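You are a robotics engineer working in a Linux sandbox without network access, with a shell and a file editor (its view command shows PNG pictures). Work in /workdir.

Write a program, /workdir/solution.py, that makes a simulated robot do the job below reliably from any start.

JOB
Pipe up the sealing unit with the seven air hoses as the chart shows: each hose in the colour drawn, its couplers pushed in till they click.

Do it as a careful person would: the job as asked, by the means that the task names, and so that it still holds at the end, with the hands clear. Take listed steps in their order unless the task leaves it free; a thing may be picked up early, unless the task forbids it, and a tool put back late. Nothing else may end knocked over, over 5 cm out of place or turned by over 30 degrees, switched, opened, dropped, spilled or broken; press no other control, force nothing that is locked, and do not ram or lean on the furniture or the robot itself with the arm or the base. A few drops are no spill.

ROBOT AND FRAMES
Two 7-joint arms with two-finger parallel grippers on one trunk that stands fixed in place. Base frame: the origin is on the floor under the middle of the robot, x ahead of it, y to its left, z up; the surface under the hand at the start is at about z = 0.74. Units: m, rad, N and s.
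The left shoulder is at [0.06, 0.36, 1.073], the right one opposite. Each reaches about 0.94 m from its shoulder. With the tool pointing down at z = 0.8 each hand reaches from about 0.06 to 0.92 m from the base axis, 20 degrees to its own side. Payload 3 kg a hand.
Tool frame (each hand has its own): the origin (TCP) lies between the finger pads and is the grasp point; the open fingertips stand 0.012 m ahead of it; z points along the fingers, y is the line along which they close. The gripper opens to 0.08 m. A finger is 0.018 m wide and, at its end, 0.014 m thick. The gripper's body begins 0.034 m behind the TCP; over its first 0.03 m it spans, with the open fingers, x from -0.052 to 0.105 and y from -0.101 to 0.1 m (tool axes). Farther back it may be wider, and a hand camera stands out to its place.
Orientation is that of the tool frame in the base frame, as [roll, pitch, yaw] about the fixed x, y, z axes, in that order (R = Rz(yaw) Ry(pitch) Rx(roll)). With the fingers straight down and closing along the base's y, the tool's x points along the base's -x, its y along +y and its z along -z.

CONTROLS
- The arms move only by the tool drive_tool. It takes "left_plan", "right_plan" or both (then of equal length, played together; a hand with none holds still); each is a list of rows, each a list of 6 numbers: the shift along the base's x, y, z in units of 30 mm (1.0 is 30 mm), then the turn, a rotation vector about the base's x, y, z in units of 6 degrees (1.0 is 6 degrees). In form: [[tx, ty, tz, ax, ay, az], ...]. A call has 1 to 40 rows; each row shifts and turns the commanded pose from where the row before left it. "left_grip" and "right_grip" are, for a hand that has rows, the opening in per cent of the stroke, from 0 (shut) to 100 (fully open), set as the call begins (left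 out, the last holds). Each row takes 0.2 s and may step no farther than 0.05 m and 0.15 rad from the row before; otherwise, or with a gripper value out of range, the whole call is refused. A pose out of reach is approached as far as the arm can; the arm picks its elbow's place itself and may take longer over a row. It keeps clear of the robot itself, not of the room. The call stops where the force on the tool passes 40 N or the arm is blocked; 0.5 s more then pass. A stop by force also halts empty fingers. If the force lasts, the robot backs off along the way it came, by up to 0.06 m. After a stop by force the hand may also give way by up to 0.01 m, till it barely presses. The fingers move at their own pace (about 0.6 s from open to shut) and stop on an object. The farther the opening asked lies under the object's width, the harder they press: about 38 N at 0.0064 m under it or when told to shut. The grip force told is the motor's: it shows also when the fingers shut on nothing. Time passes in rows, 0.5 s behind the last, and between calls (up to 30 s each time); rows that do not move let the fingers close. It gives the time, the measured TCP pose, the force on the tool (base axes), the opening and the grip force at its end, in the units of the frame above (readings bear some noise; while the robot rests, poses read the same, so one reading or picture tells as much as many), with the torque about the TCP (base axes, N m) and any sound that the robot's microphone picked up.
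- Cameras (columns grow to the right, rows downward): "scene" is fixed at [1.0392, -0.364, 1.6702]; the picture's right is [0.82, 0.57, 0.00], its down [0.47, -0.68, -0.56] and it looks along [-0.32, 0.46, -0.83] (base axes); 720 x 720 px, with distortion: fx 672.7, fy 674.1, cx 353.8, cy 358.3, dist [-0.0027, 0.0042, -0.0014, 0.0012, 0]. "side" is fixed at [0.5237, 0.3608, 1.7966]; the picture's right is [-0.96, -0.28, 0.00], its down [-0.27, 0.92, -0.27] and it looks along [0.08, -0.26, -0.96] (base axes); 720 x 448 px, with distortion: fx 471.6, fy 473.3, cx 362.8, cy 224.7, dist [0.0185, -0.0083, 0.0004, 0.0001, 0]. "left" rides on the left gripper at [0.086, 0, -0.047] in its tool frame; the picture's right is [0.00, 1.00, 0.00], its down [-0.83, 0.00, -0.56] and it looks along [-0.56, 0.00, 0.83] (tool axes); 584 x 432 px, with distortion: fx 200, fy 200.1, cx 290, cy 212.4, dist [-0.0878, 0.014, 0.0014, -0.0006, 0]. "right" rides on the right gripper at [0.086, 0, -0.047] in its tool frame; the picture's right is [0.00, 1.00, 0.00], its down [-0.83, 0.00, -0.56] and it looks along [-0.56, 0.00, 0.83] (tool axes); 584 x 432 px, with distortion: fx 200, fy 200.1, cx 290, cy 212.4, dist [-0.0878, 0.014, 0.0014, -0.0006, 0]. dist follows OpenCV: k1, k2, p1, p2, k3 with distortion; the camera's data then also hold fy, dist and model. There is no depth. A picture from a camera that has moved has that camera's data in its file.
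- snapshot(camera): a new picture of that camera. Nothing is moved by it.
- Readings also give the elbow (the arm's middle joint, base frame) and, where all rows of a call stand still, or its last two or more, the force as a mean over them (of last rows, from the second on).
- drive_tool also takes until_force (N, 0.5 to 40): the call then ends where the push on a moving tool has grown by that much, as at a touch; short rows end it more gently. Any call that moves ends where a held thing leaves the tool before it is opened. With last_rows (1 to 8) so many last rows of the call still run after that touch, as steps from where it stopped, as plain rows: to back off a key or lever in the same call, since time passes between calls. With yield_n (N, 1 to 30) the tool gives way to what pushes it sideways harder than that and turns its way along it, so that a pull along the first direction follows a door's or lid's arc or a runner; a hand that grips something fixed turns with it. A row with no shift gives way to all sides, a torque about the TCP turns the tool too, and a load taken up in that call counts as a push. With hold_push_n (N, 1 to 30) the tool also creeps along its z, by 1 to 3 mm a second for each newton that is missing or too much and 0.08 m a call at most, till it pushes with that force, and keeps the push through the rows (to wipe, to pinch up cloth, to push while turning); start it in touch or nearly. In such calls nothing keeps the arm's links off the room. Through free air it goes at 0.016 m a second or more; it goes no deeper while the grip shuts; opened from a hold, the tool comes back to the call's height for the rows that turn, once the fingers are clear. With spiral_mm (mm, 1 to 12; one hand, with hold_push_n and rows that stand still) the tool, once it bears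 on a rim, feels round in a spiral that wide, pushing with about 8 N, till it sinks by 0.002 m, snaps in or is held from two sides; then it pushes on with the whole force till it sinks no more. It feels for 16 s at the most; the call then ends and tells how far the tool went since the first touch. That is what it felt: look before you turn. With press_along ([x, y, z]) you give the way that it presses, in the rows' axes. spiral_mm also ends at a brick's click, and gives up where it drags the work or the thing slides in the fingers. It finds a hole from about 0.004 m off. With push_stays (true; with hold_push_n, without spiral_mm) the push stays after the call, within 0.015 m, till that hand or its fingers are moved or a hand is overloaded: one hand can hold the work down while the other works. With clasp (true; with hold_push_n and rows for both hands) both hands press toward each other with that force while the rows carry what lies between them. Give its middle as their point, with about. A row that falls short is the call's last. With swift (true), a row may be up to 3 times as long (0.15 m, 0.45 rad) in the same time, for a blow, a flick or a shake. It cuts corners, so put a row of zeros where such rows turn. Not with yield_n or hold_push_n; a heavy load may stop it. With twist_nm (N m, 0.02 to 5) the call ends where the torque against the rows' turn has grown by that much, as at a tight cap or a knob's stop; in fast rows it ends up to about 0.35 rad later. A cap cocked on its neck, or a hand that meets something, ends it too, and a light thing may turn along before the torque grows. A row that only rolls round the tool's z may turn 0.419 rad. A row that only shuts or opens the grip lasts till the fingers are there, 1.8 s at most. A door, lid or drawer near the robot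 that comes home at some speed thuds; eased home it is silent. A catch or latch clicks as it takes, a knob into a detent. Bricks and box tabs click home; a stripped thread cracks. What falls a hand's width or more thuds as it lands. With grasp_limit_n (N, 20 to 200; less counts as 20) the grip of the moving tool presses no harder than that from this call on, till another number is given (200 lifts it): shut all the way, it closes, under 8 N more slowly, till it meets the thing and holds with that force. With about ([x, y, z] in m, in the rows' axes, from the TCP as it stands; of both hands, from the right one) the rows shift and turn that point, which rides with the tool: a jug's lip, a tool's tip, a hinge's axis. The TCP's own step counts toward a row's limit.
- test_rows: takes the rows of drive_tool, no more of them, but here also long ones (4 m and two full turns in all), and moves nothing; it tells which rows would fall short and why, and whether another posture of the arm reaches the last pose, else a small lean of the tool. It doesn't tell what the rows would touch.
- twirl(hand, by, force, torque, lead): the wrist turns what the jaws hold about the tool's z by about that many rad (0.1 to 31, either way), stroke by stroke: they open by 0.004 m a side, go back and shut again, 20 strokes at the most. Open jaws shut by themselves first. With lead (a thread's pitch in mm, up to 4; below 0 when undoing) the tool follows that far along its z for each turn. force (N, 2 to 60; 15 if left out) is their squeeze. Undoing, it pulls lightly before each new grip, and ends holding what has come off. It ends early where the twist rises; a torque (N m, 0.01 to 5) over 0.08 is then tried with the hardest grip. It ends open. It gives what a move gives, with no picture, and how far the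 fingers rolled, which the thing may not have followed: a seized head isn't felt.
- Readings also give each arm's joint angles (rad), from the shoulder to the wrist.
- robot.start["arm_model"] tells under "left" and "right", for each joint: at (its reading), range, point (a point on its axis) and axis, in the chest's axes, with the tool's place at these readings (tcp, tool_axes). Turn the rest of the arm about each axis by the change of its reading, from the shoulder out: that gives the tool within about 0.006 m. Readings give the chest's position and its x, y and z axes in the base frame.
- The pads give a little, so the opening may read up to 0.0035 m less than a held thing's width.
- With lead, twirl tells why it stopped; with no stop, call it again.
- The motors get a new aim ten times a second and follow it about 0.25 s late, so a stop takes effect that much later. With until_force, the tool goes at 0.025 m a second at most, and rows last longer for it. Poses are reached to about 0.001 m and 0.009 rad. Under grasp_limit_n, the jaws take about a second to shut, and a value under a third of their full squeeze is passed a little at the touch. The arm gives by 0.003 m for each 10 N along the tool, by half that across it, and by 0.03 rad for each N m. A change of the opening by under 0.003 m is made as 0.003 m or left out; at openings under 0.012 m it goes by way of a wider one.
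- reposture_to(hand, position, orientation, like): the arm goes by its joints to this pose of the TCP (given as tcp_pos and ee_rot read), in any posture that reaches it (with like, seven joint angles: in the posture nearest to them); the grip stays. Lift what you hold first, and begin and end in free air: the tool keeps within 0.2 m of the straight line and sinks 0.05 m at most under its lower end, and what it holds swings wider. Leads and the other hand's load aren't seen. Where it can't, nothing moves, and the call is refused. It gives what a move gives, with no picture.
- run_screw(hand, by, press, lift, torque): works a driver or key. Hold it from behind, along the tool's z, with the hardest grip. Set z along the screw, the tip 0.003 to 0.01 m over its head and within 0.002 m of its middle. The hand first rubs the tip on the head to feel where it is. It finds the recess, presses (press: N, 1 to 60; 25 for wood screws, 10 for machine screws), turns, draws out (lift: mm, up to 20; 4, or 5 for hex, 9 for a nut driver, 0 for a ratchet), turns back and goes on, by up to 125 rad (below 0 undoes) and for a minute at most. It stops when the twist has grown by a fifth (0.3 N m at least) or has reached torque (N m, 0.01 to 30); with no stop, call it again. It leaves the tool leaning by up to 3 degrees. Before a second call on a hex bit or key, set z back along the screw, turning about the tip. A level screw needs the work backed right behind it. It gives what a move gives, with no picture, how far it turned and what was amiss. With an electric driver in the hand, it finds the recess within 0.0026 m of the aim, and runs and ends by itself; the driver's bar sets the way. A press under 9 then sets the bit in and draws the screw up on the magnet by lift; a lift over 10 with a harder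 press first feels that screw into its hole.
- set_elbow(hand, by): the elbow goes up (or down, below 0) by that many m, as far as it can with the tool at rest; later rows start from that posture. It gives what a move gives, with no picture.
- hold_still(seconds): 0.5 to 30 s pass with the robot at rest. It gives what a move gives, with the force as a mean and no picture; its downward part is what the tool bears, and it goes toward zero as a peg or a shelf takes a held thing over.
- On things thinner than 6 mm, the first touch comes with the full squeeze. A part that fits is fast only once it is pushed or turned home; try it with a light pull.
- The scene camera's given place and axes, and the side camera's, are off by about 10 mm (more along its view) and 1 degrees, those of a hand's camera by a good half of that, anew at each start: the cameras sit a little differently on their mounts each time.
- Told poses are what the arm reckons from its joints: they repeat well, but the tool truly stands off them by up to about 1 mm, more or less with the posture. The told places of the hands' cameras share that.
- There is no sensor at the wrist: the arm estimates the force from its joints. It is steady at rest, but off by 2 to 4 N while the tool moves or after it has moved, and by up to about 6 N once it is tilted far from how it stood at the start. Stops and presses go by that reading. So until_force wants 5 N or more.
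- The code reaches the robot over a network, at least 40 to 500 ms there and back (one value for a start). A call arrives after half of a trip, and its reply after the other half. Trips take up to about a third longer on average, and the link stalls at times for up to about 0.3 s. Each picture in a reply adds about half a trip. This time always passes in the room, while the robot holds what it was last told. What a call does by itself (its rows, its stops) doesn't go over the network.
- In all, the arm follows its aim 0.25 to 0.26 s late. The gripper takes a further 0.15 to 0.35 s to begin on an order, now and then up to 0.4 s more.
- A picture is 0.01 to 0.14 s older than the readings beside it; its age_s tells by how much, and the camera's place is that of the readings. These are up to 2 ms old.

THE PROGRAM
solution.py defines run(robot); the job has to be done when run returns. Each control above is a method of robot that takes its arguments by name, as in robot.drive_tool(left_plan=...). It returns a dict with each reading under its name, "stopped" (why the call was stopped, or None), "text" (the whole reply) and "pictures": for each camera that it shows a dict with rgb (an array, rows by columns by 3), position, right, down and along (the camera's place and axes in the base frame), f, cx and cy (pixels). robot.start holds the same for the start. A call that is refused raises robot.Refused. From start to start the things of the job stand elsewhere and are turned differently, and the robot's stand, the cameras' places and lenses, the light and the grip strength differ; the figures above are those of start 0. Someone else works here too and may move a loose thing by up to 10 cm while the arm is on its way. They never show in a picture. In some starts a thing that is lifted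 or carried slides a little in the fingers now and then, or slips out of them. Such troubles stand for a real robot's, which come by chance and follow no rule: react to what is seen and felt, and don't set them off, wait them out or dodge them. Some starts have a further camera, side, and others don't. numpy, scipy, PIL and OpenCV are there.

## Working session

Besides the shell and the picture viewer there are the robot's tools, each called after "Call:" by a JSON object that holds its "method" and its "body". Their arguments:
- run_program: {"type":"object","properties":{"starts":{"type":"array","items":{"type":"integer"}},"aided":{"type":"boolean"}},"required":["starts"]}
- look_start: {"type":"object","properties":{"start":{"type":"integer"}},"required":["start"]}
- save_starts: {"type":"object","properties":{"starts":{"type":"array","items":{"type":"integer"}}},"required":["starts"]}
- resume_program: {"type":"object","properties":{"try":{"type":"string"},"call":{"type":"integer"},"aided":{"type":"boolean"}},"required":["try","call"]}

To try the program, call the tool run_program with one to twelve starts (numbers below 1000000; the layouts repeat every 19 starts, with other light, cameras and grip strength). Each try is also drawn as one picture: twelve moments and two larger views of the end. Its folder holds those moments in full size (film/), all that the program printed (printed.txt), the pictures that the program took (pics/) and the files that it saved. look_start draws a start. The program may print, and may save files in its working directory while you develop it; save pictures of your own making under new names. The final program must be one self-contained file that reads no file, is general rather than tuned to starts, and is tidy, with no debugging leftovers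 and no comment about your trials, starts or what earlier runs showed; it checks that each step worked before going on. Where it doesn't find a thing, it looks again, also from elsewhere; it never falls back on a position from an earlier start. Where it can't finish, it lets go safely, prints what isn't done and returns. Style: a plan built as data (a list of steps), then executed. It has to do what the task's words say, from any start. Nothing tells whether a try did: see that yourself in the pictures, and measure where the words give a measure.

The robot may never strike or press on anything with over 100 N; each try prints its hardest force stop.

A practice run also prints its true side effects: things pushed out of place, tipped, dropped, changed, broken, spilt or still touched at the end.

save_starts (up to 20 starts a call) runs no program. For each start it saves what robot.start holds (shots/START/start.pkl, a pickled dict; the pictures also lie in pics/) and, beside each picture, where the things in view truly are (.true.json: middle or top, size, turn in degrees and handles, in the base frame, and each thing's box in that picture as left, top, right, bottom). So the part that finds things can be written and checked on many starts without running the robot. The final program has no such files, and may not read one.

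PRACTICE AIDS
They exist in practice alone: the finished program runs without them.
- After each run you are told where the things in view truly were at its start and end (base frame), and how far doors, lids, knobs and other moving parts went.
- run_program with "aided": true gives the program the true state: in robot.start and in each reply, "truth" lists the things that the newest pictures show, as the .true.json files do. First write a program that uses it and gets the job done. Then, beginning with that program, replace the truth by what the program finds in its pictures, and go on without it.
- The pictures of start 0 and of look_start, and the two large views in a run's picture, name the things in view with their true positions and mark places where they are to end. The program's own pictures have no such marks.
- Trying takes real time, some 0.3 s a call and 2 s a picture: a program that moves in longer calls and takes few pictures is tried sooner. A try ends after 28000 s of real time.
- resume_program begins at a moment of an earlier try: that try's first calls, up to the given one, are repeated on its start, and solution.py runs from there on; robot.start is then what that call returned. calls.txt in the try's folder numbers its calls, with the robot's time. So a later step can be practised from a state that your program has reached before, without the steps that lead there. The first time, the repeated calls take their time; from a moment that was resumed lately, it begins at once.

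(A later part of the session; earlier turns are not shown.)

View /workdir/v/end045_0.png

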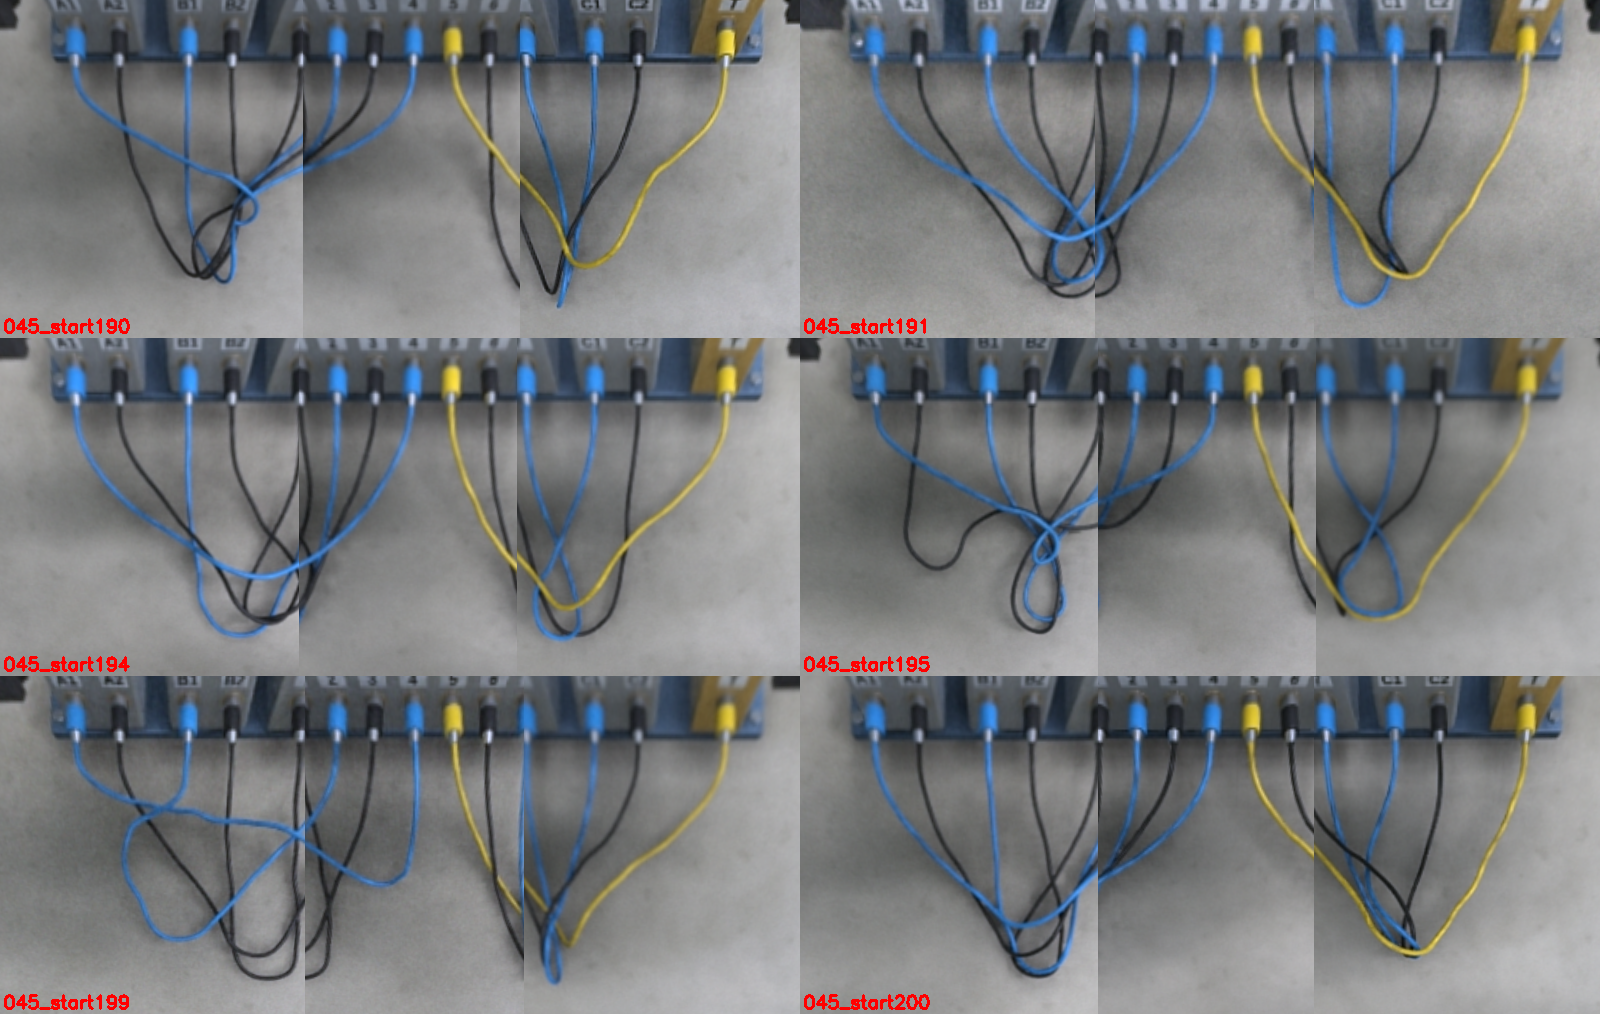

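View /workdir/v/end045_1.png

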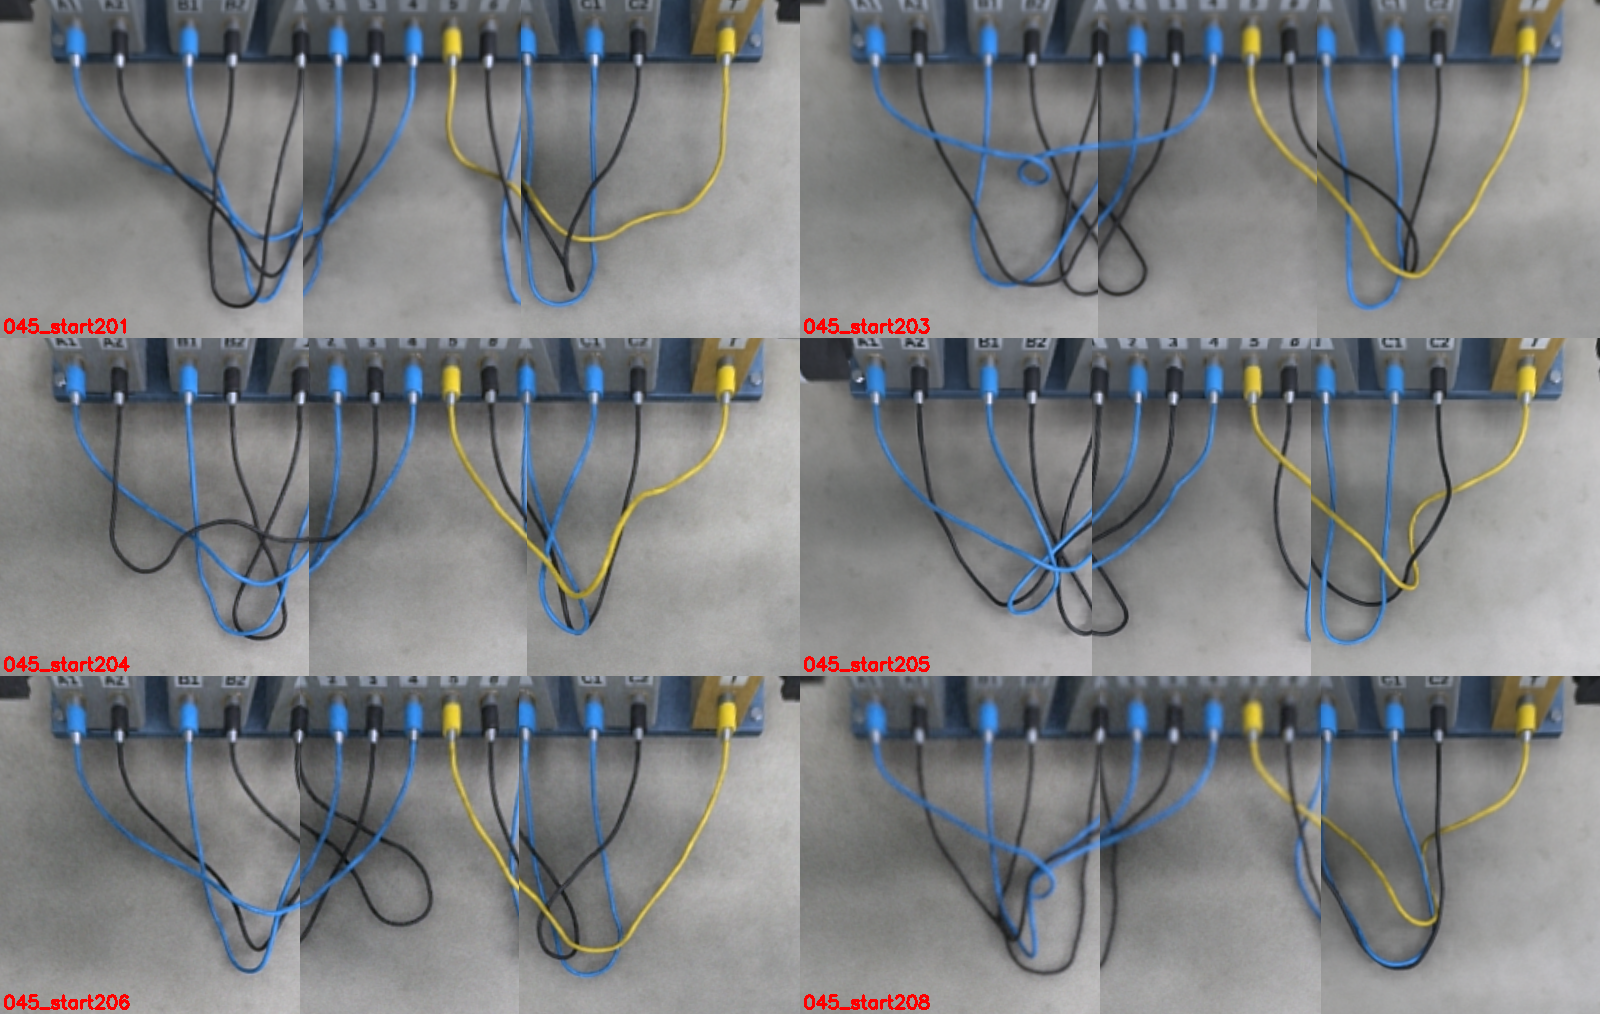

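```bash
cd /workdir && cat cl.py; grep -n -i "force\|stop" runs/045_start205/calls.txt | head -5; head -5 runs/045_start205/calls.txt | cut -c1-250; grep -n -i "thud\|pop" runs/045_*/calls.txt | cut -c1-200 | head
```

```text
import sys,glob,json,numpy as np
run,a,b=sys.argv[1],int(sys.argv[2]),int(sys.argv[3])
F=[f for f in sorted(glob.glob(f'runs/{run}/pics/*t.json')) if '/000_' not in f]; k=0
for l in open(f'runs/{run}/calls.txt'):
    n,t,_,w=l.split()[:4]; s=f'{n}:{t}'
    if w=='snapshot':
        d=json.load(open(F[k])); r=d['right']; s=f"{n}:<{F[k].split('/')[-1][:5]} {np.round(d['position'],2)} {(np.degrees(np.arctan2(r[1],r[0]))+90)%360-180:.0f}>\n"; k+=1
    if a<=int(n)<=b: print(s,end=' ')
1 2.3 s drive_tool
2 4.5 s drive_tool
3 4.7 s snapshot
4 6.4 s drive_tool
5 6.5 s snapshot
```

```bash
cd /workdir && cmp solution.py runs/045_start208/solution.py && echo same && grep -n "open(\|pickle\|import \|truth" solution.py; cat runs/045_start199/printed.txt | tail -8; python3 cl.py 045_start199 385 529; echo; echo ---; python3 cl.py 045_start205 20 414
```

```text
same
6:import itertools
7:import re
8:from dataclasses import dataclass, replace
10:import cv2
11:import numpy as np
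12:from scipy import ndimage, optimize
13:from scipy.spatial.transform import Rotation
black hose from 3 to A2: clicked into port 3
blue hose from 4 to A1: clicked into port A1
trying again: the hose does not lie as it seemed to
trying again: the hose does not lie as it seemed to
port B1 is not plugged
trying again: the hose does not lie as it seemed to
blue hose from 2 to B1: clicked into port B1
blue hose from 4 to A1: clicked into port 4
385:1019.9 386:1022.5 387:1026.0 388:1029.2 389:1030.5 390:1032.2 391:1035.4 392:<437_r [ 0.55 -0.33  1.02] -0>
 393:1038.1 394:<439_r [ 0.55 -0.    1.02] -0>
 395:1041.8 396:1043.6 397:<442_l [0.55 0.33 1.02] 0>
 398:1056.4 399:<444_l [ 0.52 -0.06  0.89] 66>
 400:1060.7 401:1063.3 402:1064.6 403:1067.8 404:1072.2 405:1074.7 406:1078.2 407:1083.0 408:1084.7 409:1090.0 410:1091.4 411:1092.2 412:1093.1 413:1094.0 414:1095.2 415:1096.7 416:1098.7 417:<463_l [0.55 0.08 1.03] -0>
 418:1107.4 419:<465_l [ 0.63 -0.1   0.89] -107>
 420:1112.9 421:<467_l [0.55 0.05 1.02] -0>
 422:1123.6 423:<469_l [ 0.63 -0.1   0.89] -115>
 424:1129.2 425:1132.1 426:<473_r [ 0.6  -0.13  1.03] -0>
 427:1140.0 428:1143.3 429:<476_l [0.6  0.11 0.89] 46>
 430:1146.2 431:1148.9 432:1150.1 433:1153.2 434:1154.2 435:1156.6 436:1160.8 437:1162.5 438:1163.5 439:1165.3 440:1167.2 441:<488_l [0.6  0.06 1.03] -0>
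 442:1170.6 443:1173.5 444:<491_r [ 0.6  -0.12  1.03] -0>
 445:1175.5 446:<493_r [ 0.6  -0.29  1.03] -0>
 447:1178.2 448:1181.0 449:1182.3 450:1184.7 451:1185.8 452:1187.0 453:1188.5 454:1192.1 455:1194.9 456:<504_r [ 0.6  -0.09  1.03] -0>
 457:1204.7 458:1208.5 459:<507_l [0.62 0.1  0.89] 11>
 460:1212.2 461:<509_l [0.6  0.19 1.03] -0>
 462:1223.0 463:<511_l [0.56 0.09 0.89] -62>
 464:1229.6 465:1232.2 466:1233.4 467:1235.7 468:1237.1 469:1238.1 470:1241.5 471:1244.9 472:1246.6 473:1247.8 474:1249.5 475:1253.1 476:<524_l [0.6  0.35 1.03] -0>
 477:1260.2 478:<527_l [0.53 0.27 0.89] 64>
 479:1263.3 480:1265.9 481:1267.2 482:1271.2 483:1272.8 484:1273.7 485:1285.3 486:1286.7 487:1287.6 488:1288.4 489:1289.3 490:1290.7 491:1292.2 492:1294.0 493:<542_l [0.55 0.11 1.03] 0>
 494:1301.5 495:<544_l [ 0.6  -0.06  0.89] 35>
 496:1307.1 497:1309.7 498:1311.0 499:1313.6 500:1317.8 501:1320.1 502:1323.5 503:1326.2 504:1327.4 505:1329.1 506:1331.3 507:<557_l [0.55 0.29 1.03] -0>
 508:1341.3 509:<559_l [0.55 0.37 0.89] -163>
 510:1344.4 511:1347.0 512:1348.1 513:1354.5 514:1356.4 515:1357.2 516:1369.2 517:1370.6 518:1371.5 519:1372.3 520:1373.6 521:1375.0 522:1377.1 523:<573_l [0.55 0.18 1.03] -0>
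 524:1379.1 525:<575_l [0.55 0.   1.03] -0>
 526:1382.6 527:1385.4 528:<578_r [ 0.55 -0.17  1.02] 0>
 529:1388.5 
---
20:74.2 21:<026_r [ 0.55 -0.43  1.02] -0>
 22:76.8 23:<028_r [ 0.55 -0.1   1.02] 0>
 24:80.2 25:82.1 26:<032_l [0.55 0.23 1.02] -0>
 27:96.3 28:99.3 29:<036_r [ 0.63 -0.25  0.89] 73>
 30:104.3 31:106.9 32:108.2 33:111.6 34:116.0 35:120.1 36:123.5 37:128.4 38:130.0 39:130.8 40:135.4 41:136.9 42:137.7 43:138.5 44:140.2 45:141.6 46:143.9 47:<060_r [ 0.55 -0.39  1.02] -0>
 48:151.6 49:153.3 50:<064_r [ 0.56 -0.44  0.89] -83>
 51:156.1 52:158.8 53:160.0 54:164.4 55:166.1 56:166.9 57:172.2 58:173.6 59:174.5 60:175.3 61:177.0 62:178.4 63:180.5 64:<080_r [ 0.55 -0.43  1.02] 0>
 65:183.1 66:<083_r [ 0.55 -0.1   1.02] 0>
 67:186.5 68:189.1 69:<086_l [0.55 0.23 1.02] 0>
 70:204.1 71:206.5 72:<090_r [ 0.71 -0.53  0.89] 6>
 73:209.2 74:211.8 75:213.1 76:215.7 77:220.1 78:222.6 79:226.0 80:229.7 81:230.7 82:232.3 83:234.2 84:<104_r [ 0.55 -0.43  1.02] 0>
 85:236.8 86:<106_r [ 0.55 -0.1   1.02] 0>
 87:240.2 88:242.2 89:<110_l [0.55 0.23 1.02] 0>
 90:252.8 91:256.3 92:<114_r [ 0.52 -0.35  0.89] 83>
 93:260.0 94:262.6 95:263.9 96:267.5 97:271.9 98:275.6 99:279.0 100:283.9 101:285.5 102:290.1 103:291.6 104:292.4 105:293.2 106:294.8 107:296.2 108:298.4 109:<133_r [ 0.55 -0.4   1.02] -0>
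 110:306.0 111:<136_r [ 0.51 -0.45  0.89] -101>
 112:309.0 113:311.7 114:312.7 115:317.7 116:319.4 117:324.4 118:325.8 119:326.7 120:327.6 121:329.3 122:330.7 123:332.7 124:<150_r [ 0.55 -0.43  1.02] 0>
 125:335.4 126:<152_r [ 0.55 -0.1   1.02] -0>
 127:339.0 128:341.6 129:<156_l [0.55 0.23 1.02] 0>
 130:352.9 131:356.7 132:<159_r [ 0.56 -0.17  0.89] 88>
 133:359.9 134:362.5 135:363.8 136:367.6 137:372.0 138:374.7 139:378.1 140:382.8 141:384.4 142:385.3 143:389.9 144:391.3 145:392.2 146:393.0 147:394.7 148:396.1 149:398.2 150:<179_r [ 0.55 -0.19  1.02] 0>
 151:404.6 152:<182_r [ 0.54 -0.13  0.89] 56>
 153:407.6 154:410.2 155:411.5 156:415.1 157:416.8 158:421.9 159:423.3 160:424.2 161:425.0 162:426.7 163:428.1 164:430.6 165:<196_r [ 0.55 -0.43  1.02] -0>
 166:433.2 167:<198_r [ 0.55 -0.1   1.02] 0>
 168:436.6 169:438.5 170:<201_l [0.55 0.23 1.02] 0>
 171:452.5 172:454.0 173:<205_l [0.53 0.23 0.89] -100>
 174:459.1 175:461.8 176:463.0 177:467.0 178:471.5 179:474.3 180:477.8 181:482.4 182:484.1 183:488.6 184:490.0 185:491.0 186:491.8 187:492.7 188:494.2 189:495.7 190:497.8 191:<224_l [0.55 0.14 1.02] 0>
 192:505.1 193:<227_l [0.54 0.15 0.89] 84>
 194:508.3 195:510.9 196:512.1 197:516.6 198:518.2 199:522.7 200:524.2 201:525.0 202:525.9 203:527.3 204:528.7 205:530.8 206:<240_l [0.55 0.23 1.02] -0>
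 207:534.2 208:<243_l [ 0.55 -0.1   1.02] -0>
 209:538.4 210:540.2 211:<246_r [ 0.55 -0.43  1.02] 0>
 212:552.4 213:555.6 214:<249_l [0.66 0.24 0.89] -1>
 215:558.4 216:561.0 217:562.3 218:564.9 219:569.4 220:572.0 221:575.5 222:578.9 223:580.2 224:582.6 225:584.2 226:<262_l [0.55 0.23 1.02] 0>
 227:587.0 228:<264_l [ 0.55 -0.1   1.02] 0>
 229:590.5 230:592.3 231:<267_r [ 0.55 -0.43  1.02] 0>
 232:600.1 233:604.7 234:<271_l [0.62 0.18 0.89] -128>
 235:611.9 236:614.6 237:615.9 238:620.7 239:625.1 240:628.0 241:631.4 242:636.3 243:638.0 244:642.8 245:644.2 246:645.1 247:645.9 248:647.6 249:649.0 250:651.0 251:<289_l [0.55 0.12 1.03] 0>
 252:658.7 253:<291_l [0.54 0.15 0.89] 85>
 254:661.4 255:664.0 256:665.3 257:669.5 258:671.1 259:675.6 260:677.1 261:677.9 262:678.8 263:680.0 264:681.4 265:683.3 266:<305_l [0.55 0.23 1.02] -0>
 267:685.9 268:<307_l [ 0.55 -0.1   1.02] 0>
 269:689.4 270:691.2 271:<310_r [ 0.55 -0.43  1.02] 0>
 272:703.1 273:705.7 274:<313_l [0.62 0.2  0.89] -13>
 275:708.5 276:711.1 277:712.1 278:714.8 279:719.2 280:722.0 281:725.4 282:729.1 283:730.3 284:731.9 285:733.8 286:<326_l [0.55 0.23 1.02] 0>
 287:736.4 288:<328_l [ 0.55 -0.1   1.02] 0>
 289:739.9 290:741.7 291:<331_r [ 0.55 -0.43  1.02] 0>
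 292:754.5 293:<334_r [ 0.64 -0.42  0.89] 117>
 294:759.4 295:762.1 296:763.3 297:768.0 298:772.4 299:775.3 300:778.7 301:783.4 302:785.0 303:785.8 304:790.3 305:791.7 306:792.5 307:793.4 308:795.0 309:796.5 310:798.5 311:800.3 312:<354_r [ 0.55 -0.19  1.02] 0>
 313:806.1 314:810.4 315:<357_l [ 0.5  -0.23  0.89] -91>
 316:813.7 317:816.3 318:817.5 319:822.5 320:824.2 321:825.0 322:829.7 323:831.2 324:832.0 325:832.8 326:834.1 327:835.5 328:837.5 329:<372_l [0.55 0.23 1.02] 0>
 330:840.1 331:<374_l [ 0.55 -0.1   1.02] 0>
 332:843.7 333:845.6 334:<377_r [ 0.55 -0.43  1.02] 0>
 335:857.0 336:858.8 337:<380_l [0.56 0.4  0.89] -20>
 338:865.1 339:867.7 340:869.0 341:871.6 342:876.0 343:878.3 344:881.7 345:885.4 346:886.4 347:888.0 348:890.7 349:892.4 350:<394_l [0.55 0.23 1.02] -0>
 351:895.0 352:<396_l [ 0.55 -0.1   1.02] -0>
 353:898.5 354:900.5 355:<399_r [ 0.55 -0.43  1.02] 0>
 356:912.1 357:917.0 358:<402_l [0.56 0.3  0.89] -138>
 359:924.6 360:927.3 361:928.3 362:933.4 363:937.8 364:941.4 365:944.9 366:949.5 367:951.2 368:952.0 369:956.6 370:958.1 371:958.9 372:959.7 373:961.0 374:962.5 375:964.4 376:<421_l [0.55 0.04 1.02] 0>
 377:972.9 378:<423_l [0.53 0.13 0.89] -81>
 379:976.9 380:979.5 381:980.5 382:983.6 383:985.0 384:987.2 385:989.0 386:992.5 387:994.7 388:995.8 389:997.4 390:1002.3 391:<437_l [0.55 0.11 1.02] -0>
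 392:1008.2 393:1015.4 394:<440_r [0.56 0.12 0.89] -131>
 395:1024.4 396:1027.0 397:1028.3 398:1036.3 399:1038.0 400:1038.8 401:1043.9 402:1045.3 403:1046.1 404:1047.0 405:1048.9 406:1050.4 407:1052.4 408:<455_r [ 0.55 -0.27  1.02] 0>
 409:1054.5 410:<457_r [ 0.55 -0.1   1.02] 0>
 411:1056.5 412:<459_r [0.55 0.08 1.02] -0>
 413:1061.0 414:1063.1 
```

View /workdir/runs/045_start205/film.png

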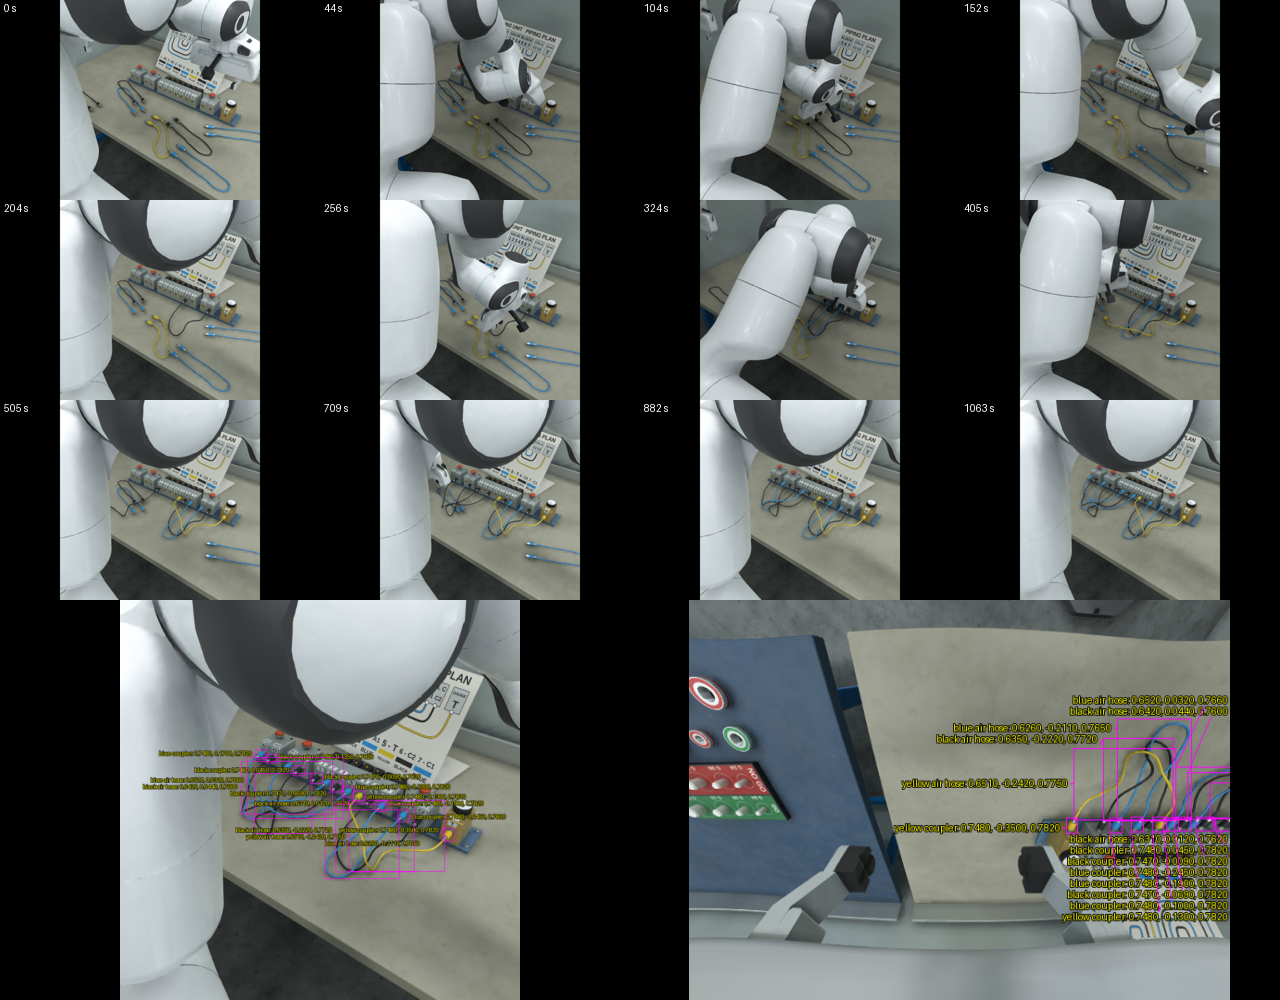

